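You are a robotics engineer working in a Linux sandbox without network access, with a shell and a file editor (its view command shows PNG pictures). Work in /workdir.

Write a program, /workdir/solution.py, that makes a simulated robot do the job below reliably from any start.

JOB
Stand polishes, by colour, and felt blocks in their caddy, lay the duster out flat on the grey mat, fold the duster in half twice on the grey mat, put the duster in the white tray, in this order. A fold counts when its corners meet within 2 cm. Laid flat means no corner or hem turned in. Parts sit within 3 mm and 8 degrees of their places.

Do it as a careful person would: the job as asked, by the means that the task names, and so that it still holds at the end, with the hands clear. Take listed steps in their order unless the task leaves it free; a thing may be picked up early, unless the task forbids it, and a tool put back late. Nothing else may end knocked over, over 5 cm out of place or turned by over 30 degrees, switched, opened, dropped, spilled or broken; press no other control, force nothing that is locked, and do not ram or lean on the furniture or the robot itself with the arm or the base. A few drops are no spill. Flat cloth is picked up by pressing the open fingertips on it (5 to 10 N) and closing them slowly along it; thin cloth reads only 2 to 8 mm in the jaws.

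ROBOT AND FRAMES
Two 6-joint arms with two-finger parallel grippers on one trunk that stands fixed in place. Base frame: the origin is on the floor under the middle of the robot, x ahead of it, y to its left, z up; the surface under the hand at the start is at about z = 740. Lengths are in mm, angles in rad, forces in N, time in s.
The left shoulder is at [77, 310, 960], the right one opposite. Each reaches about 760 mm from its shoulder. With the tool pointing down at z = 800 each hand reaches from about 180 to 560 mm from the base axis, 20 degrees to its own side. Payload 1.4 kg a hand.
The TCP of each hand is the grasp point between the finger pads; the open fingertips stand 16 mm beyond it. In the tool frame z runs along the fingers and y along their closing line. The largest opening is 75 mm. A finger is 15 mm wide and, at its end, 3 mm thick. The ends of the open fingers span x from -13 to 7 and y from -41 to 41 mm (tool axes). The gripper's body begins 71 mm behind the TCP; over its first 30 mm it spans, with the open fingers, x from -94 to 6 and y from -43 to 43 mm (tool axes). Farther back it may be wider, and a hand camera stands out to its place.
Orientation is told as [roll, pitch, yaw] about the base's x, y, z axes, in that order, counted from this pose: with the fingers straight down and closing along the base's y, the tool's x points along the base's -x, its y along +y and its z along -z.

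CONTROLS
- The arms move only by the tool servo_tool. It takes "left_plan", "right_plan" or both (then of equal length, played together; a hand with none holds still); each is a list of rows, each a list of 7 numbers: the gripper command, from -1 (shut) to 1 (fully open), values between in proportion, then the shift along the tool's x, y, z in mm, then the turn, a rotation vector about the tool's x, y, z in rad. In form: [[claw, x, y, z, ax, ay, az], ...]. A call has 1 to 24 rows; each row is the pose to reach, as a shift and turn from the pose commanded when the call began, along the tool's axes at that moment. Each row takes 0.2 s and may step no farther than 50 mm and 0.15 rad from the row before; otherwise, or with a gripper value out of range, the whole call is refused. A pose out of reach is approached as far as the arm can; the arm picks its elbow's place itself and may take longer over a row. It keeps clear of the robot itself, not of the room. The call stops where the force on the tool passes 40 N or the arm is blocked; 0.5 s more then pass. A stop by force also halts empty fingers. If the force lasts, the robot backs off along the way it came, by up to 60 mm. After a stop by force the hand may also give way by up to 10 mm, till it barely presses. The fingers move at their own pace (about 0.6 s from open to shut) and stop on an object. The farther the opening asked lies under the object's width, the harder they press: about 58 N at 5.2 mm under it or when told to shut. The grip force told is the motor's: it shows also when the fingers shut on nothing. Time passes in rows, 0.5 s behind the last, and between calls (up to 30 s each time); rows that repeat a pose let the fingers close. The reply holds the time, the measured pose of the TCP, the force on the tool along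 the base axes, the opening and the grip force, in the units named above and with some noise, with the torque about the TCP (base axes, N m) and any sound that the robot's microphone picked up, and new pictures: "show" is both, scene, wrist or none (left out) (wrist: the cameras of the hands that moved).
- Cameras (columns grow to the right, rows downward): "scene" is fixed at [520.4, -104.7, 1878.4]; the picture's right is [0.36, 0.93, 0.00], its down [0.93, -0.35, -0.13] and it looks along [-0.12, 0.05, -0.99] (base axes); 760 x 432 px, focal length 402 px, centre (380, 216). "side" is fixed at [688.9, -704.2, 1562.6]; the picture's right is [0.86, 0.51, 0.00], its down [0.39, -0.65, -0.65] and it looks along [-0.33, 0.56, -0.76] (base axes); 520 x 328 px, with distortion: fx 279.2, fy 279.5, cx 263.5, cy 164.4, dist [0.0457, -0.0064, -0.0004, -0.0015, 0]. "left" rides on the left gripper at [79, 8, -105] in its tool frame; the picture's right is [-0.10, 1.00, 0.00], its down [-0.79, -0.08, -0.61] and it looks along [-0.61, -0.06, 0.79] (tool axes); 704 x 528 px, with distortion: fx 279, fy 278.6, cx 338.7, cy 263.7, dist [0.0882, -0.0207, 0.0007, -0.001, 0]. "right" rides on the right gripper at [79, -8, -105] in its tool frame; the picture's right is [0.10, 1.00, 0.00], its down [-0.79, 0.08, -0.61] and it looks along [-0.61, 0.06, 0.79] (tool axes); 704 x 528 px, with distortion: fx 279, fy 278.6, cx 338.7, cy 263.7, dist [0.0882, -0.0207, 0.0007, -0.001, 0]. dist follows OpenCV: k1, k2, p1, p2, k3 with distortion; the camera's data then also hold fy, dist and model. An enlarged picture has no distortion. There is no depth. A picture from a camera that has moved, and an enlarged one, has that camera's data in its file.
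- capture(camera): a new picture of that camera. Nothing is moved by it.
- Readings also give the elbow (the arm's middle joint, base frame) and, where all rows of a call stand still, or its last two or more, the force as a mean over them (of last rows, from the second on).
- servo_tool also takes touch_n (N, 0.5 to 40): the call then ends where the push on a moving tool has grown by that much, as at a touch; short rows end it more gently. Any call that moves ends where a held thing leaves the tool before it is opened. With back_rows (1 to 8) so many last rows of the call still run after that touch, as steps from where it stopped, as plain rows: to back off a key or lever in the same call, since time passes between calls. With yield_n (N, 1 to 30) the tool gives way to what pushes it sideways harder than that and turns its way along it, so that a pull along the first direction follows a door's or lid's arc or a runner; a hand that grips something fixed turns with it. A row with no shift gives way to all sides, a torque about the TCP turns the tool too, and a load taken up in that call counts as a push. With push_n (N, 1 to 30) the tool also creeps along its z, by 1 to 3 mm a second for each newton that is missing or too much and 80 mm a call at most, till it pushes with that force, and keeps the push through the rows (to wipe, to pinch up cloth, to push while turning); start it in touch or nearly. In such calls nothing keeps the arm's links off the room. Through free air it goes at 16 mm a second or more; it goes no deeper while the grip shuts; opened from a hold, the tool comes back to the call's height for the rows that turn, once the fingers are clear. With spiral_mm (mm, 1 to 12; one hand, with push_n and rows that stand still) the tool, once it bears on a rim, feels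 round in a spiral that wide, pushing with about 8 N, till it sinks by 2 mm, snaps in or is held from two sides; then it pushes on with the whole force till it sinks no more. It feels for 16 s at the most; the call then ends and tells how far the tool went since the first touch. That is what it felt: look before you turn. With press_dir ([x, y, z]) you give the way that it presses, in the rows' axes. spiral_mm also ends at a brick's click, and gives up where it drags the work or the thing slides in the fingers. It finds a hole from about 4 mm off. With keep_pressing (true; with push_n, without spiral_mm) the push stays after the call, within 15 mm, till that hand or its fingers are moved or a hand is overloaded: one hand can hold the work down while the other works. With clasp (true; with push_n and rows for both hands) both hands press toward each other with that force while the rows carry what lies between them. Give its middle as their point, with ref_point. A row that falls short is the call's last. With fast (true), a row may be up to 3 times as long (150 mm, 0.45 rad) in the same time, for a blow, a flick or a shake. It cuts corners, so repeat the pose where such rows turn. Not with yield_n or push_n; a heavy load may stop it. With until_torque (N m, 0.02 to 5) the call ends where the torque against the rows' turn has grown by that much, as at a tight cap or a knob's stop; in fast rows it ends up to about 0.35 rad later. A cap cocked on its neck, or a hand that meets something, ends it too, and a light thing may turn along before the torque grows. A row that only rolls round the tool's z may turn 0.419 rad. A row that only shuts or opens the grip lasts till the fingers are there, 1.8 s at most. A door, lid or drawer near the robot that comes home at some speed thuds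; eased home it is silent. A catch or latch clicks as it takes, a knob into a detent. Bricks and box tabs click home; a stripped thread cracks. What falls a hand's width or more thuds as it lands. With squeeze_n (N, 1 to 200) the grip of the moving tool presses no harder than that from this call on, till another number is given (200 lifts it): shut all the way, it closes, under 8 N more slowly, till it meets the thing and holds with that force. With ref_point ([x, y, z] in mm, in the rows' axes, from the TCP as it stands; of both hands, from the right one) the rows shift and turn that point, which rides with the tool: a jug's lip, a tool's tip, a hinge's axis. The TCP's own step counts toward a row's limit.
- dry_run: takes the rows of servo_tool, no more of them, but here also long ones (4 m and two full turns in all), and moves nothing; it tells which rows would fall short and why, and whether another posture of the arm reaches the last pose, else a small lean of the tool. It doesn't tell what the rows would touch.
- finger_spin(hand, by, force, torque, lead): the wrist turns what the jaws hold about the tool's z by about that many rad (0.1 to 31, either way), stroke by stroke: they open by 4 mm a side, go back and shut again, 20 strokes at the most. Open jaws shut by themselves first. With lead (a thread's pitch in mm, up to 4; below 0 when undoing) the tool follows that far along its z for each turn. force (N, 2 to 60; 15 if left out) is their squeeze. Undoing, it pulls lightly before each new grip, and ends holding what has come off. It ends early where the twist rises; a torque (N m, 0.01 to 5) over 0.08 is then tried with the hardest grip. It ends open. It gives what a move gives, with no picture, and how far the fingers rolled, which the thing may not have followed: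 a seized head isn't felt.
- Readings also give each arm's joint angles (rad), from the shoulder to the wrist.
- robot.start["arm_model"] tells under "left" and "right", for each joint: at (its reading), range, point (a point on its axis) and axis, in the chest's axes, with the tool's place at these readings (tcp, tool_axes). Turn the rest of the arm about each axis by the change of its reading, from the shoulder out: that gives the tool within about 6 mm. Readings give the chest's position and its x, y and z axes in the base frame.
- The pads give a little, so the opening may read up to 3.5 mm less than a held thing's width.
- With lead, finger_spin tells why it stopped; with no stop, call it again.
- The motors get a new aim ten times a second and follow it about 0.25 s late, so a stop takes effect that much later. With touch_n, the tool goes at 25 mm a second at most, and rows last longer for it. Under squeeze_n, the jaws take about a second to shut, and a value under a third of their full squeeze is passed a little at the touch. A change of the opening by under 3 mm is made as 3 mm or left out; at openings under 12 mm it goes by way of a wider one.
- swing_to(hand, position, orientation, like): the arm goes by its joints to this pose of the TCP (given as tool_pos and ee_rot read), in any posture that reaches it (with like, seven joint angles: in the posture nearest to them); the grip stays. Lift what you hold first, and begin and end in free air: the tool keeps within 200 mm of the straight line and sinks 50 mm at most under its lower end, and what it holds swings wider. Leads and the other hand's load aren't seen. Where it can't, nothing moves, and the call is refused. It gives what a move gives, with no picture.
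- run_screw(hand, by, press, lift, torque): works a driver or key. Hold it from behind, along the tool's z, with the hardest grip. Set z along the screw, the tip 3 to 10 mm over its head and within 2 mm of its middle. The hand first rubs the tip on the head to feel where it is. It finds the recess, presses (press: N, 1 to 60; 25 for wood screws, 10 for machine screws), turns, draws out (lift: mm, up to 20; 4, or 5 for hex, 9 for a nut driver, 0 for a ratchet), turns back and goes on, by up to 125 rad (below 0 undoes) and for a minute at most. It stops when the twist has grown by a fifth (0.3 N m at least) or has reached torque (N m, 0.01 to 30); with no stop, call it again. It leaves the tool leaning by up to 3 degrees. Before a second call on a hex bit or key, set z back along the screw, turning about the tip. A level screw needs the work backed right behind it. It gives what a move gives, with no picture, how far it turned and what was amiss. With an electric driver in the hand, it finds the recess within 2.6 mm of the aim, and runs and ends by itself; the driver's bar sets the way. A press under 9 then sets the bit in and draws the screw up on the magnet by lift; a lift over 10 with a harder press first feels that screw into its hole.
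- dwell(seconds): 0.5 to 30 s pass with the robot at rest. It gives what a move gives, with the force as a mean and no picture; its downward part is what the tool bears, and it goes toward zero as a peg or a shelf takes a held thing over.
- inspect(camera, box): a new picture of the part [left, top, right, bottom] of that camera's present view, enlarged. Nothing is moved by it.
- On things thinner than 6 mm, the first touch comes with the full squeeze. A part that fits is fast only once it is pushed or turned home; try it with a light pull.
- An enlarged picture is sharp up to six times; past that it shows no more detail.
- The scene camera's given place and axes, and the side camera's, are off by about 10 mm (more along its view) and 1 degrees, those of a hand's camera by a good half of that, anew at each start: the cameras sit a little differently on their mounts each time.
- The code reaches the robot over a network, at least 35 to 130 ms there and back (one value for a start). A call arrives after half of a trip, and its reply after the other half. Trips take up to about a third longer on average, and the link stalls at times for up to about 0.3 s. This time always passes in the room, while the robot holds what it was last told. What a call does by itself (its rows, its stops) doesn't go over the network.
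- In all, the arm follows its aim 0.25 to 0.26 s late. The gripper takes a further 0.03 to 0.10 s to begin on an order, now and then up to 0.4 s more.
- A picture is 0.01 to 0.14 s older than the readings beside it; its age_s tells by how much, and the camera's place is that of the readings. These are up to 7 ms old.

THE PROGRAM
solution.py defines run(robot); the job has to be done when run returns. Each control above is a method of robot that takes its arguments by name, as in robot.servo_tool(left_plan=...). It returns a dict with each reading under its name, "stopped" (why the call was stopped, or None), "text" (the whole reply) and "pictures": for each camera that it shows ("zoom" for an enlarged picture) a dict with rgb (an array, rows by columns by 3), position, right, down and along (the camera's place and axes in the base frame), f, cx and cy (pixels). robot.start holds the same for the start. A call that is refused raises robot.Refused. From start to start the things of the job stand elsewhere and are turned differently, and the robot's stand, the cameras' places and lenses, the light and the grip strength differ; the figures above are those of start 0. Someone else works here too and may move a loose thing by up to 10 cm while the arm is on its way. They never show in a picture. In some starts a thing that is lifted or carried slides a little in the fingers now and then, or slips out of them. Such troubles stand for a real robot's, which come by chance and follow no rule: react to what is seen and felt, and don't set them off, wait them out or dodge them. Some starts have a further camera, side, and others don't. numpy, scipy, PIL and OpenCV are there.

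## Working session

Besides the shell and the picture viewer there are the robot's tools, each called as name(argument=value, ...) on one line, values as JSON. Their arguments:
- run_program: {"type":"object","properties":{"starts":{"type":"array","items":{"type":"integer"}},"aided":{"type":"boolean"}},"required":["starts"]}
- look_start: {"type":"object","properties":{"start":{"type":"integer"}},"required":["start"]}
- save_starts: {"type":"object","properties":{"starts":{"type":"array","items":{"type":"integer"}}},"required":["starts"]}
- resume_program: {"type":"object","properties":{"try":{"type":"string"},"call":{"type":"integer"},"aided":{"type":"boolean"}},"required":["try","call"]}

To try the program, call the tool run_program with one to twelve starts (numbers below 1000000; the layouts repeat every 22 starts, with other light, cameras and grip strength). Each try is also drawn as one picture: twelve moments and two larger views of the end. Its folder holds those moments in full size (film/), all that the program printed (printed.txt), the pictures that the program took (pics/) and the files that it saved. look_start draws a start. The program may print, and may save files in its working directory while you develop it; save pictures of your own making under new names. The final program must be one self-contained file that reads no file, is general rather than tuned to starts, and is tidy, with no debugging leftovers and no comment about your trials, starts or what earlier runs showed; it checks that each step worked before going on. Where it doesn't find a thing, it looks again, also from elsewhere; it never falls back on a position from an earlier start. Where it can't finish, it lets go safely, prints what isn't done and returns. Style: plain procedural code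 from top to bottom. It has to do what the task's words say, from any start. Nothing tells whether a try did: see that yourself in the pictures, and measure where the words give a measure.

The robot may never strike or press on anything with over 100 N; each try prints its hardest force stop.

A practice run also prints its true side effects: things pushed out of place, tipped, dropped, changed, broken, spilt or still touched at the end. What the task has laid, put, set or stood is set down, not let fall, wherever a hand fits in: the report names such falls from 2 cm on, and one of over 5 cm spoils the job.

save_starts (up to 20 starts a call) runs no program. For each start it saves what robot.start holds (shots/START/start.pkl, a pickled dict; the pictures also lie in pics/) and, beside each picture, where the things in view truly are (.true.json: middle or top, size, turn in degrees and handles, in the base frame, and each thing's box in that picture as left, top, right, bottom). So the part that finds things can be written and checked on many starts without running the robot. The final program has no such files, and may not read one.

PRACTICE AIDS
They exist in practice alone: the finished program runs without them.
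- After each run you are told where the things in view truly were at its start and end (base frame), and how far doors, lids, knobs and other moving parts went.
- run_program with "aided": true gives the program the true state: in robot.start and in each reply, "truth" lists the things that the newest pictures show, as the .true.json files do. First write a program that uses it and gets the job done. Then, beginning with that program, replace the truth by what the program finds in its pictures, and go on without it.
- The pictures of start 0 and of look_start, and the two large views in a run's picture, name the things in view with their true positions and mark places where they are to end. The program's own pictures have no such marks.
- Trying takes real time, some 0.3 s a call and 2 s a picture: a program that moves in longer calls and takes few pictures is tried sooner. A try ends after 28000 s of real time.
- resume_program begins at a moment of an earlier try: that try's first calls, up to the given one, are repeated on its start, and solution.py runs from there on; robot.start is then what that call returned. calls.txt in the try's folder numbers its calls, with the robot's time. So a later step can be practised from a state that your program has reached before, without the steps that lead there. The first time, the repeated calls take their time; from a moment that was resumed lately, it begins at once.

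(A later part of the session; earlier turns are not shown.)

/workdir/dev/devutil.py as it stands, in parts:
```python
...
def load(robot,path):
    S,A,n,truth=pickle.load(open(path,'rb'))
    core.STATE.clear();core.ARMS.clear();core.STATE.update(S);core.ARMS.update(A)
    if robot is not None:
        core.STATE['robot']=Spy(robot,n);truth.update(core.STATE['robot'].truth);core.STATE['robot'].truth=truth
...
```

```bash
cd /workdir/dev && cat src/00_head.py src/30_motion.py src/35_touch.py src/70_duster_vision.py src/85_tray.py; ls /workdir/runs/071_start10; cat sh1.sh mont.py
```

```text
"""Stand the polishes and felt blocks in their caddy, lay the duster out on the
mat, fold it twice and put it in the tray.

All places are kept in a frame tied to the grey mat. The scene camera and both
arms are first calibrated against the mat's edges and grid; every later step is
aimed from fresh pictures and checked in pictures afterwards.
"""
import itertools
import re

import cv2
import numpy as np
from scipy.ndimage import gaussian_filter, map_coordinates, minimum_filter1d
from scipy.optimize import least_squares
from scipy.signal import fftconvolve
from scipy.spatial.transform import Rotation

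HANDS = ("left", "right")
SIDE = {"left": 1, "right": -1}
BENCH_Z = 740.0
MAT_Z = 742.0
MAT_HALF = 190.0
GRID_PITCH = 40.0
FULL_OPENING = 75.0
TIP_REACH = 16.0
UP = np.array([0.0, 0.0, 1.0])
SMALL_STEP = np.array([12.0, 12.0, 12.0, 0.05, 0.05, 0.05])

STATE = {}
ARMS = {}


class Unfinished(Exception):
    """A step of the job could not be done."""


# Outlines of the hand in its tool frame, with a margin; a finger's y counts from its pad.
FINGER_HULL = [(x, y, z) for z, xs, ys in ((19, (-8, 8), (-3, 6)), (-72, (-42, 12), (-3, 32))) for x in xs for y in ys]
PALM_HULL = list(itertools.product((-60, 10), (-62, 62), (-66, -100)))


# ---------------------------------------------------------------- motion

def play(aims, openings=None, **options):
    """Send rows of reading-frame poses, 24 to a call; tell why they stopped, if so.

    A stop only because a held thing shifted or left is passed over: what the
    fingers hold is judged from their opening and from pictures.
    """
    count, first = len(next(iter(aims.values()))), 0
    while first < count:
        if not within_a_row(aims, first):
            follow({hand: [frames[first]] for hand, frames in aims.items()}, 20)
            if not within_a_row(aims, first):
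                return "the arm does not get there"
        plans, last = {}, min(first + 24, count) - 1
        for hand, frames in aims.items():
            arm = ARMS[hand]
            jaws = openings[hand] if openings else [arm["opening"]] * count
            steps = [inverse(arm["command"]) @ frame for frame in frames[first:last + 1]]
            plans[hand + "_plan"] = [
                [float(np.clip(2 * jaw / FULL_OPENING - 1, -1, 1)), *step[:3, 3].round(3).tolist(),
                 *rot_vector(step[:3, :3]).round(5).tolist()] for jaw, step in zip(jaws[first:], steps)]
        reply = STATE["reply"] = STATE["robot"].servo_tool(**plans, **options)
        stop = reply["stopped"]
        row = re.search(r"row (\d+)", stop or "")
        last = min(last, first + int(row.group(1)) - 1) if row else last
        for hand, frames in aims.items():
            fell_short = re.search(hand + r" hand out of reach.*row %d\b" % (last - first + 1), reply["text"])
            astray = np.linalg.norm(gap(read_pose(hand), frames[last]) * [1, 1, 1, 120, 120, 120]) > 60
            ARMS[hand]["command"] = read_pose(hand) if stop or fell_short or astray else frames[last]
            if openings:
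                ARMS[hand]["opening"] = openings[hand][last]
        if stop and "left the tool" not in stop:
            return stop
        first = last + 1
    return None


def within_a_row(aims, row):
    return all(rows_between(ARMS[hand]["command"], frames[row], 47) <= 1 for hand, frames in aims.items())


def rows_between(start, end, speed):
    step = gap(start, end)
    return max(np.linalg.norm(step[:3]) / speed, np.linalg.norm(step[3:]) / (0.045 + speed * 0.002))


def follow(paths, speed=30.0, **options):
    """Run through reading-frame poses at about speed mm a row, easing in and out."""
    paths = {hand: [ARMS[hand]["command"], *frames] for hand, frames in paths.items()}
    legs = np.max([[rows_between(a, b, speed) for a, b in zip(frames, frames[1:])]
                   for frames in paths.values()], axis=0) + 1e-6
    marks = np.r_[0, np.cumsum(legs)]
    rows = int(np.ceil(marks[-1] + 1.4))
    pace = np.minimum(1, np.minimum(np.arange(rows) + 1, rows - np.arange(rows)) / 2.5)
    places = np.interp(np.cumsum(pace) / pace.sum() * marks[-1], marks, np.arange(len(marks)))
    spots = [(min(int(p), len(legs) - 1), p - min(int(p), len(legs) - 1)) for p in places]
    return play({hand: [blend(frames[i], frames[i + 1], share) for i, share in spots]
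                 for hand, frames in paths.items()}, **options)


def reading_for(hand, goal):
    """The pose to command so that the tool truly comes to goal."""
    q = joints_for(hand, goal)[0]
    return chain(hand, q)[0] @ inverse(true_pose(hand, q)) @ goal


def move(paths, speed=30.0, **options):
    """Move one hand or both in straight lines through true poses."""
    return follow({hand: [reading_for(hand, goal) for goal in goals]
                   for hand, goals in paths.items()}, speed, **options)


def travel(goals, speed=40.0):
    """Move through free air by the joints, never lower than the lower end."""
    paths = {}
    for hand, goal in goals.items():
        start, end = read_joints(hand), joints_for(hand, goal)[0]
        frames = [chain(hand, start + (end - start) * share)[0] for share in np.linspace(0, 1, 9)]
        floor = min(frames[0][2, 3], frames[-1][2, 3])
        paths[hand] = [shifted(frame, UP * max(0, floor - frame[2, 3])) for frame in frames[1:]]
    return follow(paths, speed)


def settle(aims, within=0.8, tries=5):
    """Work against the joints' friction until the readings meet the aims."""
    for _ in range(tries):
        misses = {hand: gap(read_pose(hand), aim) for hand, aim in aims.items()}
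        misses = {hand: miss for hand, miss in misses.items()
                  if np.linalg.norm(miss * [1, 1, 0.6, 60, 60, 60]) > within}
        if not misses or play({hand: [nudged(ARMS[hand]["command"], np.clip(miss, -SMALL_STEP, SMALL_STEP))]
                               for hand, miss in misses.items()}):
            return


def set_jaws(openings, rows=1, **options):
    """Bring the fingers to these openings over so many rows, the tools at rest."""
    ramps = {hand: [*np.linspace(ARMS[hand]["opening"], opening, rows + 1)[1:], opening]
             for hand, opening in openings.items()}
    return play({hand: [ARMS[hand]["command"]] * (rows + 1) for hand in openings}, ramps, **options)


def park(*hands):
    """Fold arms back beside the robot's plate, out of the scene camera's way."""
    rises = {hand: where(hand) for hand in hands if where(hand)[2, 3] < 925}
    if rises:
        travel({hand: raised(hand, tool, 935) for hand, tool in rises.items()})
    travel({hand: true_pose(hand, np.array([-SIDE[hand] * 1.2, -0.3, 2.0, 1.3, np.pi / 2, 0])) for hand in hands})


def raised(hand, tool, height):
    """The pose straight above, drawn toward or away from the shoulder as far as reach demands."""
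    inward = at(unit(ARMS[hand]["points"][0, :2] - tool[:2, 3]), 0)
    goals = [shifted(tool, UP * (height - tool[2, 3]) + inward * back) for back in sorted(range(195, -91, -15), key=abs)]
    return next((goal for goal in goals if in_reach(hand, goal, 0.03)), goals[0])


JOINT_STIFFNESS = np.array([75.0, 75.0, 80.0, 10.0, 10.0, 10.0])


def tip_point(tilt):
    """The lowest point of the fingertips, in the tool frame."""
    return np.array([7 * np.clip(tilt / 0.1, -1, 1), 0, TIP_REACH])


def tip_pose(place, yaw, tilt):
    """The tool pose that puts the lowest point of the fingertips at a place."""
    tool = tool_pose([0, 0, 0], yaw, tilt)
    return shifted(tool, place - apply(tool, tip_point(tilt)))


def pressing(hand, goal, force):
    """The pose to command so that the soft arm, resting at goal, presses down with a force."""
    q = joints_for(hand, goal)[0]
    tool, points, axes = chain(hand, q)
    torques = np.cross(axes, apply(tool, [0, 0, TIP_REACH]) - points) @ (-UP * force / 1000)
    return chain(hand, q + torques / JOINT_STIFFNESS)[0]


# ---------------------------------------------------------------- seeing the duster

CLOTH_Z = 743.0
DUSTER_SIZE = 300.0
SQUARE = np.array([[-1, -1], [1, -1], [1, 1], [-1, 1]]) * DUSTER_SIZE / 2


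def yellowness(logs):
    """High on the duster; low on bench, mat, tray and robot."""
    return np.minimum(logs[..., 1] - logs[..., 2], 4 * (logs[..., 0] - logs[..., 1]) + 1.2)


def cloth_outline(view, low, high, step=1.0, z=CLOTH_Z):
    """The outline of the largest yellow patch in a rectangle, or None."""
    points = plan_grid(low, high, z, step)
    plan, seen = from_above(view, yellowness(log_colours(view)), points)
    clear = plan[seen & (plan > 0.7)]
    if len(clear) * step ** 2 < 4000:
        return None
    mask = (seen & (plan > max(0.55, 0.5 * np.median(clear)))).astype(np.uint8)
    mask = cv2.morphologyEx(mask, cv2.MORPH_OPEN, np.ones((3, 3), np.uint8))
    contour = max(cv2.findContours(mask, cv2.RETR_EXTERNAL, cv2.CHAIN_APPROX_NONE)[0], key=cv2.contourArea)[:, 0]
    outline = points[contour[:, 1], contour[:, 0], :2]
    return outline if area_of(outline) > 0 else outline[::-1]


def area_of(outline):
    x, y = np.asarray(outline).T
    return (x @ np.roll(y, -1) - y @ np.roll(x, -1)) / 2


def corner_indices(outline):
    """Where along an outline the corners of the largest quadrilateral inside it lie."""
    hull = np.sort(cv2.convexHull(outline.astype(np.float32), returnPoints=False).ravel())
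    points = outline[hull]
    best = (0, None)
    for i, j in itertools.combinations(range(len(hull)), 2):
        chord, offsets = points[j] - points[i], points - points[i]
        heights = chord[0] * offsets[:, 1] - chord[1] * offsets[:, 0]
        if np.ptp(heights) > best[0]:
            best = (np.ptp(heights), [i, j, heights.argmin(), heights.argmax()])
    return np.sort(hull[best[1]])


def describe_cloth(outline):
    """Corners and sides of an outline, counter-clockwise from the near right corner."""
    marks = corner_indices(outline)
    marks = np.roll(marks, -outline[marks].sum(1).argmin())
    sides = [np.roll(outline, -a, axis=0)[:(b - a) % len(outline) + 1] for a, b in zip(marks, np.roll(marks, -1))]
    return {"outline": outline, "corners": outline[marks], "sides": sides, "area": area_of(outline),
            "middle": outline[marks].mean(0)}


def see_duster():
    """Find the duster on the bench with the scene camera and describe it from close up."""
    middle = STATE["mat"][:2, 3]
    for _ in range(2):
        outline = cloth_outline(scene_view(), middle + [-270, -760], middle + [380, 400], 3.0)
        if outline is not None:
            low, high = outline.min(0) - 20, outline.max(0) + 20
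            view = scene_view(low, high)
            outline = cloth_outline(view, low, high)
        if outline is not None:
            return dict(describe_cloth(outline), view=view)
        park(*HANDS)
    raise Unfinished("the duster is not to be seen")


def has_moved(cloth):
    """Whether the duster now shows where it did not lie before."""
    points = plan_grid(cloth["outline"].min(0) - 120, cloth["outline"].max(0) + 120, CLOTH_Z, 4.0)
    view = scene_view()
    plan, seen = from_above(view, yellowness(log_colours(view)), points)
    polygon = cloth["outline"][::3].astype(np.float32)
    return sum(-120 < cv2.pointPolygonTest(polygon, point.tolist(), True) < -7 for point in points[seen & (plan > 0.8)][:, :2]) > 60


def point_of(side, mark):
    """The point of a side that lies level with a mark, along the side."""
    return side[np.argsort(np.abs((side - mark) @ unit(side[-1] - side[0])))[:7]].mean(0)


def middle_of(side):
    """The middle of a side and the inward normal there."""
    return point_of(side, (side[0] + side[-1]) / 2), left_of(unit(side[-1] - side[0]))


def left_of(v):
    return np.array([-v[1], v[0]])


def bulges(side):
    """How far the points of a side stand out from the straight line between its corners."""
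    return (side[0] - side) @ left_of(unit(side[-1] - side[0]))


def turn_of(corners):
    """The turn of the square that best fits four corners."""
    return np.angle((corners - corners.mean(0)) @ [1, 1j] @ (SQUARE @ [1, -1j]))


def bluntness(cloth):
    """How far each corner falls short of the point where its two edges would meet."""
    shortfalls = []
    for k in range(4):
        lines = []
        for side in (cloth["sides"][k], cloth["sides"][k - 1][::-1]):
            reach = np.linalg.norm(side - side[0], axis=1)
            piece = side[(reach > 35) & (reach < 90)]
            if len(piece) < 5:
                return [DUSTER_SIZE] * 4
            lines.append((piece.mean(0), np.linalg.svd(piece - piece.mean(0), full_matrices=False)[2][0]))
        (a, along_a), (b, along_b) = lines
        meeting = a + along_a * np.linalg.lstsq(np.c_[along_a, -along_b], b - a, rcond=None)[0][0]
        shortfalls.append(np.linalg.norm(cloth["outline"] - meeting, axis=1).min())
    return shortfalls


def lies_flat(cloth, slack=1):
    """Whether the outline is that of the whole duster, with no corner or hem turned in."""
    corners = cloth["corners"]
    lengths = np.linalg.norm(corners - np.roll(corners, 1, axis=0), axis=1)
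    diagonals = np.linalg.norm(corners[:2] - corners[2:], axis=1)
    return (lengths.min() > DUSTER_SIZE - 7 * slack and diagonals.min() > DUSTER_SIZE * 2 ** 0.5 - 10 * slack
            and cloth["area"] > (0.985 - 0.02 * slack) * DUSTER_SIZE ** 2 and max(bluntness(cloth)) < 8
            and max(np.abs(bulges(side)).max() for side in cloth["sides"]) < 12 + 2 * slack)


# ---------------------------------------------------------------- into the tray

TRAY_HALF = 105.0
TRAY_RIM_Z = 765.0
CREASE_OPENING = 26.0


def find_tray(view):
    """The middle and turn of the white tray in a scene view; or None."""
    middle, step = STATE["mat"][:2, 3], 2.0
    points = plan_grid(middle + [-200, -640], middle + [360, -60], TRAY_RIM_Z - 4, step)
    plan, seen = from_above(view, log_colours(view), points)
    pale = plan.min(-1)
    for lift in (0.55, 0.4, 0.7):
        mask = (seen & (pale > np.median(pale[seen]) + lift)).astype(np.uint8)
        for contour in cv2.findContours(mask, cv2.RETR_EXTERNAL, cv2.CHAIN_APPROX_NONE)[0]:
            place, size, turn = cv2.minAreaRect(points[contour[:, 0, 1], contour[:, 0, 0], :2].astype(np.float32))
            if np.abs(np.array(size) - 2 * TRAY_HALF).max() < 14:
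                return {"middle": np.array(place), "yaw": wrapped(np.radians(turn), np.pi / 2)}
    return None


def see_tray():
    middle = STATE["mat"][:2, 3]
    for _ in range(3):
        tray = find_tray(scene_view(middle + [-200, -640], middle + [360, -60], TRAY_RIM_Z))
        if tray:
            return tray
    raise Unfinished("the tray is not to be seen")


def in_tray(points, tray, margin=0):
    return np.abs((points - tray["middle"]) @ rot(UP * tray["yaw"])[:2, :2]).max() < TRAY_HALF - margin


def as_near_as_may_be(hand, spot, yaw, tilt, toward, lean):
    """A workable pose at a spot, or else a little lower and nearer to the shoulder."""
    back = at(unit(ARMS[hand]["points"][0, :2] - spot[:2]), -1)
    for distance in range(0, 90, 8):
        tool = nearest_workable(hand, spot + back * distance, yaw, tilt, 0, toward, lean)
        if tool is not None:
            return tool
    raise Unfinished("the tray is out of reach")


def carry_to_tray(cloth, tray):
    """Clamp the folded duster by its crease, let it hang, and draw it in over the tray's right rim."""
    edge, inward = middle_of(cloth["sides"][3])
    spot, yaw, tilt = at(edge + 5 * inward, CLOTH_Z + 3), heading(left_of(inward)), 0.68
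    grip = nearest_workable("right", spot, yaw, tilt, CREASE_OPENING, inward, 0.2)
    if grip is None:
        raise Unfinished("the folded duster lies out of reach")
    if not pinch(cloth, {"right": grip}, CREASE_OPENING):
        return
    move({"right": [as_near_as_may_be("right", spot + at(inward * far, high), yaw, tilt, inward, 0)
                    for far, high in ((10, 45), (45, 110), (70, 185))]}, 12)
    log_hang()
    way = direction(tray["yaw"] + np.pi / 2)
    marks = [(-135, 180, 0), (-85, 140, 0.1), (-35, 88, 0.2), (20, 48, 0.2), (68, 26, 0.2), (70, 12, 0.2)]
    descent = [as_near_as_may_be("right", at(tray["middle"] + way * far, MAT_Z + high), tray["yaw"], tilt, -way, lean)
               for far, high, lean in marks]
    travel({"right": descent[0]}, 14)
    move({"right": descent[1:]}, 10)
    let_go("right", opening=18)
cal.pkl
calls.txt
dev.txt
film
film.png
fold1.pkl
fold2.pkl
laid.pkl
lay1.pkl
lay2.pkl
pics
printed.txt
rec.pkl
s01_Llift.png
s02_Lpull.png
s03_laid.png
s04_fold1.png
s05_turned.png
s06_fold2.png
s07_tray.png
solution.py
tray.pkl
turned.pkl
# usage: sh1.sh n cols [w h]: log and pictures of the newest n runs
cd /workdir; ds=$(ls runs | sort -V | tail -$1); date +%H:%M
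for d in $ds; do echo == $d; grep -vE "saved|${5:-zzz}" runs/$d/dev.txt | cut -d']' -f2- | cut -c1-170; tail -3 runs/$d/printed.txt | cut -c1-200; done; cd dev; rm -f ../out/a.png; python3 - $2 ${3:-360} ${4:-270} "${6:-.}" $ds <<'P'
import sys,glob,re
from mont import *
W,H=int(sys.argv[2]),int(sys.argv[3])
fs=[f for r in sys.argv[5:] for f in sorted(glob.glob('/workdir/runs/'+r+'/s[0-9]*.png')) if re.search(sys.argv[4],f.split('/')[-1])]
def fit(i): s=min(W/i.shape[1],H/i.shape[0]);return cv2.resize(i,None,fx=s,fy=s,interpolation=cv2.INTER_AREA)
if fs: mont([fit(cv2.imread(f)) for f in fs],int(sys.argv[1]),'/workdir/out/a.png',1,[f.split('/')[-2].split('start')[1]+' '+f.split('/')[-1][4:-4] for f in fs])
P
import cv2,sys,numpy as np
def mont(ims,cols,path,scale=1.0,labels=None):
    ims=[cv2.resize(i,None,fx=scale,fy=scale,interpolation=cv2.INTER_AREA if scale<1 else cv2.INTER_CUBIC) for i in ims]
    h=max(i.shape[0] for i in ims);w=max(i.shape[1] for i in ims)
    rows=(len(ims)+cols-1)//cols
    M=np.zeros((rows*h,cols*w,3),np.uint8)
    for k,i in enumerate(ims):
        if i.ndim==2:i=cv2.cvtColor(i,cv2.COLOR_GRAY2BGR)
        r,c=divmod(k,cols);M[r*h:r*h+i.shape[0],c*w:c*w+i.shape[1]]=i
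        if labels: cv2.putText(M,str(labels[k]),(c*w+4,r*h+18),0,0.6,(0,255,255),2)
    cv2.imwrite(path,M)
```

```bash
cd /workdir/dev && sh sh1.sh 8 6 250 250 'L |tray err|hang' 'turned|fold2|tray'
```

```text
08:32
== 071_start0
 W [('l', 2.0, [-2, 4], 0.68), ('r', 2.0, [0, 0], 0.4)]
 W [('l', 1.8, [0, 1], 0.4)]
 W [('r', 1.5, [0, -1], 0.35), ('l', 2.0, [-1, 1], 0.35)]
 F1 1 [[-2, 6], [-3, 5]]
 W [('l', 2.8, [0, 2], 0.7), ('r', 2.2, [0, -1], 0.3)]
 F2 B-T [[5, 2], [4, 2]] rel [[8, 7], [-14, -11], [13, 10], [-7, -7]] max 34.4
 W [('r', 2.0, [-1, -1], 0.7)]
 TR max 141.4 [[-35, 60], [20, -65], [-6, 72], [21, -67]] z [1, 3, 1, 1] box [[-74, -106], [102, 66]] moved [0, 1]
== 071_start4
 W [('l', 2.3, [-1, 4], 0.72)]
 W [('r', 2.3, [-1, -1], 0.35), ('l', 2.6, [-1, 1], 0.35)]
 F1 1 [[-5, 5], [-1, 3]]
 W [('l', 2.3, [-3, 1], 0.7), ('r', 2.9, [0, 0], 0.3)]
 F2 B-T [[4, 4], [2, 1]] rel [[1, -3], [-11, -16], [8, 9], [2, 10]] max 32.0
 W [('r', 0.0, [-3, -2], 0.7)]
 TR max 30.5 [[2, 4], [16, -8], [-10, 6], [-8, -2]] z [-1, 4, 2, 1] box [[-357, 220], [-195, 380]] moved [0, 0]
 W [('r', 1.2, [-2, -2], 0.7)]
 TR max 189.6 [[-86, 7], [72, -72], [-56, 67], [70, -2]] z [1, 45, 1, 2] box [[-74, -113], [98, 68]] moved [0, 0]
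== 071_start7
 W [('l', 2.2, [-3, 4], 0.4), ('r', 2.0, [-2, -2], 0.52)]
 W [('l', 2.2, [-1, 1], 0.4)]
 W [('r', 2.2, [0, -1], 0.35), ('l', 2.0, [-1, 0], 0.35)]
 F1 1 [[-7, 5], [-1, 3]]
 W [('l', 2.2, [-1, 2], 0.7), ('r', 4.5, [0, 0], 0.3)]
 F2 B-T [[5, 8], [2, 2]] rel [[11, 3], [-52, -11], [22, -1], [19, 10]] max 74.3
 W [('r', 1.7, [-1, -2], 0.7)]
 TR max 182.5 [[-41, 102], [23, -69], [-10, 21], [28, -53]] z [1, 2, 1, 1] box [[-83, -110], [107, 80]] moved [0, 0]
== 071_start9
 W [('l', 1.9, [1, 4], 0.4), ('r', 1.9, [-2, -1], 0.4)]
 W [('l', 2.1, [0, 2], 0.4)]
 W [('r', 1.7, [-1, -2], 0.35), ('l', 2.1, [0, 2], 0.35)]
 F1 1 [[-5, 2], [0, 3]]
 call 165 servo_tool stopped: stopped in row 8 (right hand): the held thing left the tool; the commanded pose is now the measured one []
 call 166 servo_tool stopped: stopped in row 1 (right hand): the held thing left the tool; the commanded pose is now the measured one []
 W [('l', 1.9, [0, 3], 0.7), ('r', 5.9, [0, 0], 0.3)]
 F2 B-T [[2, 4], [3, 0]] rel [[2, -8], [-12, -22], [7, 7], [3, 22]] max 46.8
 W [('r', 2.1, [-4, -4], 0.7)]
 TR max 131.7 [[-42, -30], [32, -55], [-32, 60], [43, 24]] z [1, 35, 1, 4] box [[-96, -89], [106, 77]] moved [0, 0]
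== 071_start10
 W [('l', 2.0, [-3, 4], 0.4)]
 W [('r', 1.7, [-2, -1], 0.35), ('l', 2.2, [-2, 0], 0.35)]
 F1 1 [[-4, 5], [-1, 4]]
 call 138 servo_tool stopped: stopped in row 7 (left hand): the held thing left the tool; the commanded pose is now the measured one []
 W [('l', 3.1, [-3, 1], 0.7), ('r', 3.4, [-1, 0], 0.3)]
 F2 B-T [[3, 5], [3, 1]] rel [[2, 3], [-8, -9], [5, 6], [0, 1]] max 19.8
 W [('r', 2.0, [-7, -5], 0.7)]
 TR max 15.5 [[3, -3], [-11, 4], [4, 1], [4, -1]] z [1, 7, 6, 6] box [[-77, -76], [80, 77]] moved [0, 0]
== 071_start12
 W [('l', 1.9, [-3, 4], 0.4), ('r', 0.0, [-4, -1], 0.44)]
 W [('l', 1.5, [-4, 4], 0.4), ('r', 1.9, [-3, -2], 0.4)]
 W [('l', 2.2, [-1, 2], 0.4)]
 W [('r', 1.5, [-1, -2], 0.35), ('l', 1.9, [-2, 1], 0.35)]
 F1 1 [[-6, 3], [-1, 2]]
 call 169 servo_tool stopped: stopped in row 4 (left hand): the held thing left the tool; the commanded pose is now the measured one []
 W [('l', 1.9, [-2, 2], 0.7), ('r', 5.2, [-1, 0], 0.3)]
 F2 B-T [[3, 6], [2, 2]] rel [[1, -3], [-11, -18], [6, 6], [4, 14]] max 35.8
 W [('r', 0.0, [-6, -3], 0.7)]
 call 194 servo_tool stopped: None ["right hand out of reach, approached as far as the arm can: row 1 (row 1: the arm can't take that pose from this posture; short by 0.0
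 TR max 28.7 [[2, 2], [16, -10], [-7, 8], [-11, 0]] z [1, 4, 2, 2] box [[-336, 199], [-172, 375]] moved [0, 0]
 W [('r', 0.0, [-7, -2], 0.7)]
 TR max 29.8 [[2, 2], [16, -11], [-6, 8], [-12, 1]] z [1, 4, 2, 2] box [[-330, 197], [-167, 374]] moved [0, 0]
== 071_start17
 W [('l', 2.0, [-4, 7], 0.4), ('r', 2.0, [-4, -3], 0.6)]
 W [('l', 2.1, [-2, 2], 0.4)]
 W [('r', 1.7, [-1, -2], 0.35), ('l', 2.1, [0, 1], 0.35)]
 F1 1 [[-1, 1], [-1, 1]]
 W [('l', 1.3, [-2, 4], 0.7), ('r', 2.8, [0, -1], 0.3)]
 F2 B-T [[0, 3], [1, 3]] rel [[13, 15], [-13, -8], [-2, -5], [3, -2]] max 34.8
 W [('r', 2.4, [-3, -4], 0.7)]
 TR max 29.4 [[5, 4], [-18, -10], [6, 2], [8, 4]] z [1, 5, 5, 3] box [[-100, -81], [74, 94]] moved [0, 0]
== 071_start20
 W [('l', 1.9, [-1, 3], 0.4), ('r', 1.9, [-3, -1], 0.4)]
 W [('l', 1.8, [-3, 1], 0.4)]
 W [('r', 2.2, [-2, -2], 0.35), ('l', 1.9, [-1, 1], 0.35)]
 F1 1 [[-5, 2], [-3, 3]]
 W [('l', 3.7, [-1, 2], 0.7), ('r', 4.6, [-3, -2], 0.3)]
 F2 B-T [[3, 5], [3, 1]] rel [[3, -2], [-13, -16], [7, 8], [3, 10]] max 31.2
 W [('r', 2.4, [-5, -4], 0.7)]
 TR max 62.0 [[9, -5], [-18, -35], [12, 20], [-3, 20]] z [1, 6, 3, 2] box [[-82, -79], [102, 82]] moved [0, 0]
```

View /workdir/out/a.png

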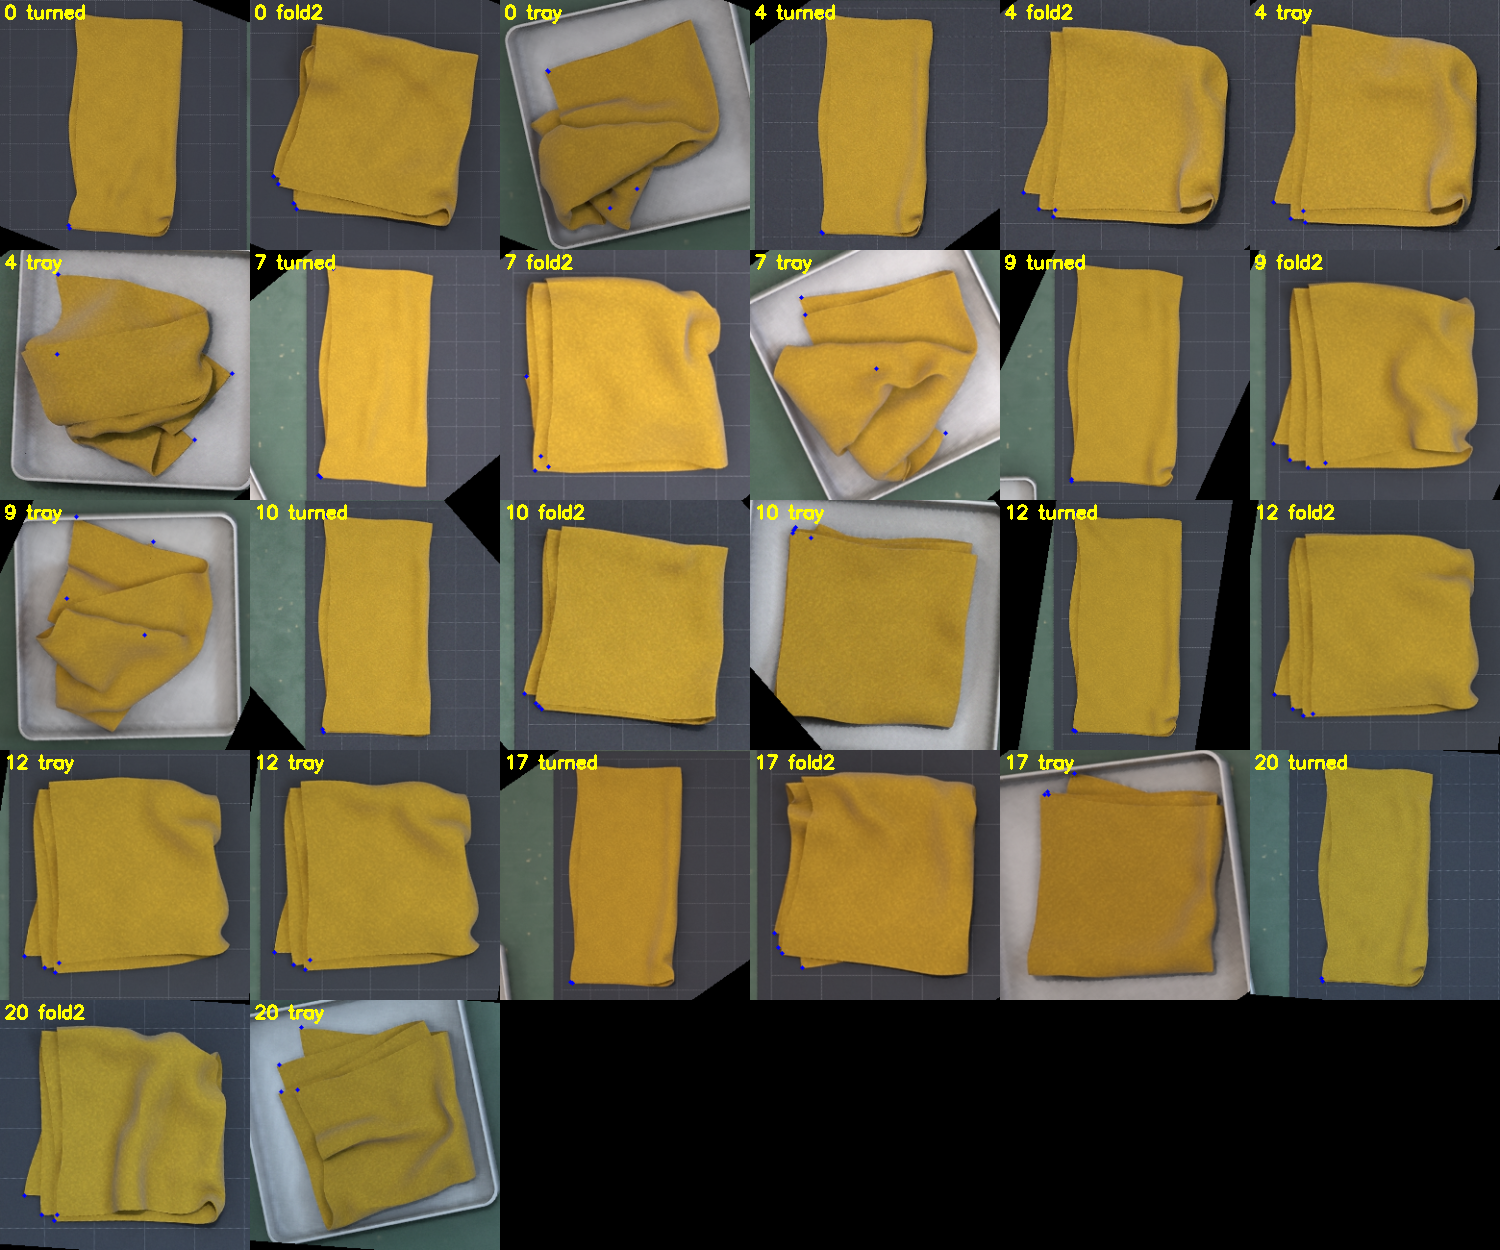

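```bash
cd /workdir/dev && ls . old; grep -n "^def " exp.py e2.py e3.py e4.py e5.py e6.py 2>/dev/null | cut -c1-150; cat devutil.py; cat lg.sh
```

```text
.:
__pycache__
aims.sh
an.py
build.py
calfit.py
core.py
devutil.py
e2.py
e3.py
e4.py
e5.py
e6.py
e7.py
exp.py
fr.py
kin.py
last.sh
lay.py
lg.sh
matfit.py
mont.py
multi.sh
old
p1.py
push.py
pv.py
q
sh1.sh
show.sh
showr.sh
snaps.py
src
t1.py
t10_.py
t11_.py
t12.py
t2_.py
t3_.py
t4_.py
t5_.py
t6_.py
t7_.py
t8_.py
t9_.py
t_.py

old:
src_c8
exp.py:5:def keepkp(h):
exp.py:9:def pinch0(G,opening=32,force=7,rows=8,z=743,name='',above=True):
exp.py:24:def release(G,opening=36,force=3,z=744,rows=6,name=''):
exp.py:33:def arc(G0,G1,height,z0=758,z1=752,n=12,speed=15):
exp.py:42:def cal(robot):
exp.py:49:def msnap(name):
exp.py:51:def zsnap(name,hand,w=70):
exp.py:58:def epinch(G,depth=22,opening=32,force=7,rows=8,z=743,name='',follow_in=1.0,lift=15,roll=0,verbose=True):
exp.py:82:def reach_tilt(h,xy,z,yaw,least=.3,most=.72):
exp.py:87:def az(h,xy): return heading(np.array(xy)-ARMS[h]['points'][0,:2])
exp.py:88:def stroke0(S,force=5,opening=0,name=''):
exp.py:103:def leaned0(place,yaw,tilt,toward,lean):
exp.py:107:def errs():
exp.py:110:def fold1(inset=40,opening=36,tilt=.45,name=''):
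exp.py:128:def fold2(h,inset=50,opening=40,tilt=.45,force=7,name='',way=1):
exp.py:143:def watch(name,o):
exp.py:150:def fold2b(h,inset=75,opening=40,tilt=.45,force=7,way=-1,path=None,o=None):
exp.py:164:def cloth_text(d):
exp.py:167:def lay_out():
exp.py:175:def dpinch(h,p,yaw,tilt,opening,force,name='d'):
exp.py:183:def ctext():
exp.py:186:def fold1b(path,inset=40,opening=36,tilt=.45,name='',spread=0):
exp.py:199:def ssnap(name,c=None,r=190,z=800):
exp.py:206:def apart(T,opening=0):
exp.py:209:def best_tilt(h,spot,yaw,wish,opening=0,lo=-.3,hi=1.2):
exp.py:214:def foldB2(off=15,op_far=44,op_near=30,in_far=26,in_near=16,look=True,pull=4):
exp.py:238:def dry(P):
exp.py:244:def slide_path(h,spots):
exp.py:253:def turn2(along=120,across=50,way=-1,force=5,shift=-25,look=True):
exp.py:266:def foldB1(op={'left':44,'right':60},ins={'left':18,'right':21},tilt=.65,look=True,endx=-110,force=7):
exp.py:287:def pop():
exp.py:291:def foldB(kind='along',op=44,ins=18,off=0,force=7,tilt=.62,opl=40,insl=18,roll=.08,look=True,endx=-110,rate=4.5,offl=0,pre=None,tries=1):
exp.py:324:def tb():
exp.py:326:def ptrial(seq,op,force,opl=50,ins=18,insl=20,rate=4.5,final=False,tilt=.62,endx=-110):
e2.py:2:def sliding_paths(hand,spots):
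e2.py:10:def plan_turn(d,along=120,across=50,ex=-15):
e2.py:20:def turn3(force=5,**k):
e2.py:25:def tipxy(h,tilt=.62): return apply(where(h),tip_point(tilt))[:2]
e2.py:26:def rollof(h): 
e2.py:28:def mirror(p,a,b):
e2.py:31:def ptrial2(op=44,force=6,opl=50,ins=18,insl=20,rate=4.5,final=False,tilt=.62,endx=-110,level=False,bias={'left':0,'right':0}):
e2.py:65:def bulge(side):
e2.py:67:def plan1(cloth,way,far=50,inset=8,wish=.55):
e2.py:81:def fold1c():
e2.py:87:def fold2c(op=40,opc=40,force=6,ins=6.5,insc=20,tilt=.62,endx=-110,order='S',share=.3,look=False):
e2.py:113:def fold2d(s,op=40,opc=40,force=6,fc=6,ins=6.5,insc=20,tilt=.62,tc=.62,endx=-110,order='S',share=.3,kind='along',bias=3,spread=0,rollin=0,lo
e3.py:3:def spread(): e=corners()[:,:2];return max(np.linalg.norm(a-b) for a in e for b in e)
e3.py:4:def fold2e(op=64,opc=64,force=8,ins=18,insc=15,tilt=.62,way=1,order='S',bias=0,look=True,pull=0):
e3.py:32:def csnap(name,r=125):
e3.py:37:def true_tray():
e3.py:39:def transfer(op=64,s=42,force=8,high=50,back=25):
e3.py:50:def corner_grip(h,corner,inward,s,op):
e3.py:57:def shake(side,s=32,op=32,top=1050):
e3.py:73:def blunt(d):
e3.py:84:def lay2(n=4):
e4.py:2:def lpath(h,spots,yaw,tilt,toward,leans,opening=0):
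e4.py:9:def sfold(n,depth=36,op=36,force=7,ins=None,tilt=.58,x0=-110,lean=.4,over=0,rf=3,look=True,air=0,extra=6,short=6,to=.3,tc=.7,oi=4.5,f2=7):
e4.py:56:def ufold(n,e=37.5,op=38,force=7,tilt=.58,to=.45,tc=.68,oi=4.5,ci=18,x0=40,rf=3,look=True,extra=4,short=0,opc=None,rel_='iron'):
e4.py:111:def rfold(op=38,force=7,to=.55,tc=.62,oi=4.5,ci=20,so=20,sc=-12,lift=22,op2=36,z2=748,endx=-110,look=True,bias=0,lean=.4,way=1):
e4.py:141:def tubetest(x,ins,op,force,tilt=.6,h='right'):
e4.py:149:def shut(hands,op,v):
e4.py:156:def lab(n=12,op=36,force=7):
e5.py:2:def zs(name,h): zsnap(name,h);STATE['wc']=None
e5.py:3:def vfold(n,depth=21,op=32,force=7,tilt=.58,to=-.28,tc=.7,oi=4,ci=18,ins1=9,lean=.4,short=8,zr=8,zs_=2,sweep=45,rf=0,look=True,drag=True,wide=
e5.py:53:def mfold(op=40,opc=40,force=7,fc=7,oi=9,ci=18,to=.3,tc=.72,endx=-150,top=150,run=190,order='S',share=.3,bias=0,look=2,lean=.3,pull=0,speed=1
e5.py:85:def nudge(h,start,vec,force,pin=None,ix=(1,2,3,0)):
e5.py:95:def nudgelab():
e5.py:100:def fold1d(wish=.35,op=36,inset=8,force=7):
e5.py:110:def turn4(force=5,**k):
e5.py:115:def guarded(f):
e5.py:123:def wide(name):
e5.py:127:def reset(way,n=4):
e5.py:131:def log_cloth(d,last):
e5.py:138:def turn5(force=5,along=120,across=50):
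e6.py:4:def shot():
e6.py:6:def mfold2(op=40,opc=40,force=7,fc=7,oi=9,ci=18,to=.3,tc=.72,endx=-150,top=150,run=190,share=.3,bias=0,skew=0,lean=.3,pull=0,speed=12,side=0):
e6.py:36:def cycles(pick,n=9):
e6.py:48:def rel(ax=None):
e6.py:51:def clamp(op=26,ins=5,roll=.2,force=7,tilt=.65,z=746,h='right',look=True):
e6.py:60:def hangback(st,inw,yaw,tilt=.65,lean=.3,h='right'):
e6.py:64:def slide(goal,turn,h='right',op=66,force=5):
e6.py:73:def clamp2(op=26,ins=5,roll=.2,force=7,tilt=.65,z=746,h='right',look=True):
import pickle,numpy as np,core,cv2,time
np.set_printoptions(linewidth=200,suppress=True,precision=1)
LIMIT=[1e9]
class Spy:
    """Counts calls, keeps the newest truth, and logs."""
    def __init__(s,robot,n=0): s.r=robot;s.n=n;s.start=robot.start;s.Refused=robot.Refused;s.truth={};s.keep(robot.start);s.f=open('dev.txt','a');s.t=robot.start.get('time_s',0)
    def keep(s,r):
        seen=set()
        for t in r.get('truth') or []:
            k=t['name']+('2' if t['name'] in seen else '');seen.add(t['name']);s.truth[k]=t
    def __getattr__(s,name):
        def f(**kw):
            if s.t>LIMIT[0]: LIMIT[0]=1e9;raise core.Unfinished('dev time limit')
            r=getattr(s.r,name)(**kw);s.n+=1;s.keep(r);s.t=r.get('time_s',s.t)
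            if r.get('stopped') or 'out of reach' in r['text'] or 'sound' in r['text']:
                log('call',s.n,name,'stopped:',r.get('stopped'),[l for l in r['text'].split('\n') if 'reach' in l or 'sound' in l])
            return r
        return f
def log(*a):
    s=core.STATE.get('robot')
    with open('dev.txt','a') as f: print('[%s %.0f]'%(getattr(s,'n','-'),getattr(s,'t',0)),*a,file=f)
def begin(robot):
    core.STATE.clear();core.ARMS.clear()
    core.STATE.update(robot=Spy(robot),reply=robot.start)
def save(name):
    S={k:v for k,v in core.STATE.items() if k!='robot'}
    pickle.dump((S,core.ARMS,core.STATE['robot'].n,core.STATE['robot'].truth),open(name+'.pkl','wb'));log('saved',name)
def load(robot,path):
    S,A,n,truth=pickle.load(open(path,'rb'))
    core.STATE.clear();core.ARMS.clear();core.STATE.update(S);core.ARMS.update(A)
    if robot is not None:
        core.STATE['robot']=Spy(robot,n);truth.update(core.STATE['robot'].truth);core.STATE['robot'].truth=truth
def to_w(p):
    """true base frame -> the program's mat frame"""
    m=core.STATE['robot'].truth['grey mat']
    return core.apply(core.STATE['mat'],np.array(p,float)-m['top'])
def tool_text(h):
    r=core.STATE['reply'];T=core.where(h)
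    return '%s tip %s w %.1f F %s lag %s'%(h,core.apply(T,[0,0,16]),core.width(h),np.array(r[h+'_force']),core.gap(core.ARMS[h]['command'],core.read_pose(h))[:3])
SN=[0]
def snap(name,low=None,high=None,hand=None):
    m=core.STATE['mat'][:2,3]
    low=m+[-270,-560] if low is None else np.array(low);high=m+[260,240] if high is None else np.array(high)
    v=core.scene_view(low,high)
    im=core.from_above(v,v['rgb'],core.plan_grid(low,high,742,1.3))[0]
    SN[0]+=1;cv2.imwrite('s%02d_%s.png'%(SN[0],name),im[...,::-1])
    d=core.STATE['robot'].truth.get('duster')
    if d: log(name,'corners',(to_w(d['own_corners'])-[m[0],m[1],742]).round().astype(int).tolist(),d['top_z'],d['lies_open'])
def wsnap(name,hand):
    v=core.hand_view(hand);SN[0]+=1;cv2.imwrite('s%02d_%s.png'%(SN[0],name),v['rgb'][:408,44:660,::-1])
def corners(): return to_w(core.STATE['robot'].truth['duster']['own_corners'])
# usage: lg.sh run-prefix grep-regex [max lines each]
cd /workdir; for d in $(ls -d runs/$1* | sort -V); do echo "== ${d#runs/}  warn:$(grep -c 'reach\|blocked' $d/dev.txt)"; grep -v "\] call \|saved" $d/dev.txt | grep -E "$2" | head -${3:-12} | sed 's/^\[[0-9]* //; s/, /,/g' | cut -c1-170; done
```

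```bash
cd /workdir && python3 - <<'P'
import json,glob
d=json.load(open(glob.glob('shots/10/pics/*scene.true.json')[0]))
for k,v in (d.items() if isinstance(d,dict) else enumerate(d)):
    if 'duster' in str(k) or 'duster' in str(v)[:60]: print(k,v)
P
grep -h "F2" runs/0[4-6]*/dev.txt /dev/null | cut -d']' -f2- | cut -c1-130 | tail -60
```

```text
 F2 got [[7, -13], [5, -4]] max 15.7
 F2 got [[2, -29], [-6, -33]] max 46.3
 F2 got [[13, -11], [6, 20]] max 98.1
 F2 got [[9, -7], [-10, 20]] max 31.4
 F2 got [[7, -18], [10, -9]] max 19.7
 F2 got [[-1, -34], [-35, -41]] max 68.5
 F2 got [[-1, -2], [37, -24]] B-T [[-14, 20], [24, -2]] [2.4, 1.8] max 44.1
 F2 got [[-1, 16], [9, 30]] B-T [[-2, -7], [8, 7]] [2.4, 1.9] max 31.3
 F2 got [[31, 74], [17, 4]] B-T [[60, -124], [46, -194]] [2.1, 1.8] max 200.1
 F2 got [[-2, 4], [34, -16]] B-T [[-9, 15], [27, -5]] [2.3, 2.1] max 37.6
 F2 got [[0, 10], [11, 17]] B-T [[0, -8], [11, -1]] [5.4, 2.0] max 20.2
 F2 down [[-1, -2], [12, 2]] got [[0, -2], [13, 3]] B-T [[1, -9], [14, -4]] [2.4, 1.8] max 15.2
 F2 down [[-21, 4], [22, -25]] got [[-20, 4], [25, -23]] B-T [[-16, 9], [29, -18]] [2.5, 1.7] max 34.1
 F2 down [[-1, 19], [8, 20]] got [[-1, 20], [11, 22]] B-T [[1, -1], [13, 1]] [2.7, 1.9] max 24.6
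 F2 down [[89, -25], [69, 23]] got [[90, -26], [72, 24]] B-T [[13, -74], [-5, -24]] [0.0, 1.7] max 98.6
 F2 down [[27, 1], [40, -14]] got [[28, 1], [37, -12]] B-T [[-7, 9], [2, -4]] [2.0, 2.1] max 38.9
 F2 down [[0, -2], [48, -29]] got [[1, -1], [46, -28]] B-T [[-24, 27], [21, 0]] [1.7, 2.0] max 53.9
 F2 down [[301, 17], [302, 16]] got [[301, 16], [303, 14]] B-T [[-3, -2], [-1, -4]] [0.0, 0.0] max 304.5
 F2 down [[0, 3], [14, 7]] got [[0, 3], [14, 7]] B-T [[1, -10], [15, -6]] [3.4, 2.0] max 16.2
 F2 hang [14, 11] got [[15, 0], [28, 18]] [2.0, 2.2] max 33.3
 F2 hang [6, 5] got [[4, -2], [9, 19]] [2.4, 4.5] max 21.0
 F2 hang [13, 7] got [[-16, 12], [-2, 19]] [2.0, 0.0] max 20.6
 F2 hang [-2, -13] down [[12, -18], [2, 8]] got [[12, -19], [6, 8]] B-T [-14, -32] [2.7, 2.1] max 34.9
 F2 hang [-3, 9] down [[2, -9], [19, 18]] got [[2, -9], [20, 19]] B-T [-20, -33] [4.9, 4.3] max 38.6
 F2 hang [-27, -20] down [[-27, -26], [-10, -8]] got [[-25, -27], [-9, -8]] B-T [-22, -15] [7.8, 2.9] max 38.6
 F2 hang [2, -12] down [[11, -12], [15, -18]] got [[13, -11], [20, -15]] B-T [-10, 2] [3.4, 3.4] max 26.4
 F2 hang [25, -7] down [[35, 29], [10, 14]] got [[35, 29], [10, 13]] B-T [-5, -12] [3.4, 3.1] max 57.3
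 F2 hang [-17, -17] down [[-15, -9], [-2, 4]] got [[-11, -9], [0, 5]] B-T [-13, -10] [10.3, 3.4] max 16.4
 F2 hang [18, -10] down [[31, 43], [8, 21]] got [[31, 43], [8, 20]] B-T [-4, -8] [4.0, 3.1] max 61.9
 F2 rel [[-22, 108], [-26, 38], [87, -144], [-39, -2]] max 273.6
 F2 rel [[6, 21], [-3, -36], [9, 10], [-13, 4]] max 57.7
 F2 rel [[1, 2], [-10, -18], [3, 12], [7, 4]] max 31.8
 F2 rel [[4, 0], [-12, 2], [12, -10], [-3, 10]] max 26.8
 F2 down [[-150, 0], [-148, 1], [148, -3], [149, 1]] [0.0, 0.0] rel [[-150, 0], [-148, 1], [148, -3], [149, 1]] max 299.0
 F2 down [[0, -1], [-8, -5], [4, -1], [5, 7]] [5.3, 1.9] rel [[0, -1], [-8, -5], [4, -1], [5, 7]] max 17.7
 F2 down [[5, -8], [-16, -6], [5, 4], [6, 10]] [2.4, 1.8] rel [[5, -8], [-15, -6], [5, 5], [6, 10]] max 26.4
 F2 down [[3, -20], [-19, -2], [8, 6], [7, 16]] [2.4, 2.2] rel [[2, -21], [-20, -2], [8, 6], [8, 17]] max 38.5
 F2 down [[6, 0], [-20, 4], [5, -5], [8, 1]] [3.1, 2.0] rel [[6, 0], [-20, 4], [6, -5], [8, 1]] max 28.2
 F2 down [[0, -16], [-15, -7], [8, 6], [8, 17]] [2.4, 2.4] rel [[-1, -16], [-15, -7], [8, 5], [8, 17]] max 34.2
 F2 down [[6, 11], [-12, 6], [0, -9], [6, -9]] [3.9, 1.8] rel [[6, 10], [-12, 6], [0, -9], [7, -8]] max 23.6
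 F2 down [[4, -6], [-16, -5], [6, 2], [6, 9]] [2.5, 1.8] rel [[4, -6], [-16, -5], [6, 2], [6, 9]] max 25.2
 F2 down [[-4, -8], [-18, -10], [12, 1], [10, 18]] [2.1, 1.9] rel [[-5, -8], [-18, -10], [12, 1], [11, 18]] max 40.3
 F2 B-T [[2, 5], [2, 3]] W [2.5, 1.7] g [17, 16, -9, -16] rel [[-2, 10], [-9, 1], [6, -4], [4, -7]] max 19.0
 F2 B-T [[6, 5], [4, 5]] W [2.6, 1.8] g [13, 16, -18, -20] rel [[-1, 9], [-9, -4], [9, 1], [0, -6]] max 18.7
 F2 B-T [[5, 6], [3, 3]] W [2.6, 1.7] g [17, 17, -14, -15] rel [[-8, 11], [-10, 4], [11, -6], [8, -9]] max 25.8
 F2 B-T [[7, 4], [6, 2]] W [4.3, 5.0] g [17, 17, -23, -24] rel [[2, 0], [-5, -11], [11, 9], [-8, 3]] max 26.2
```

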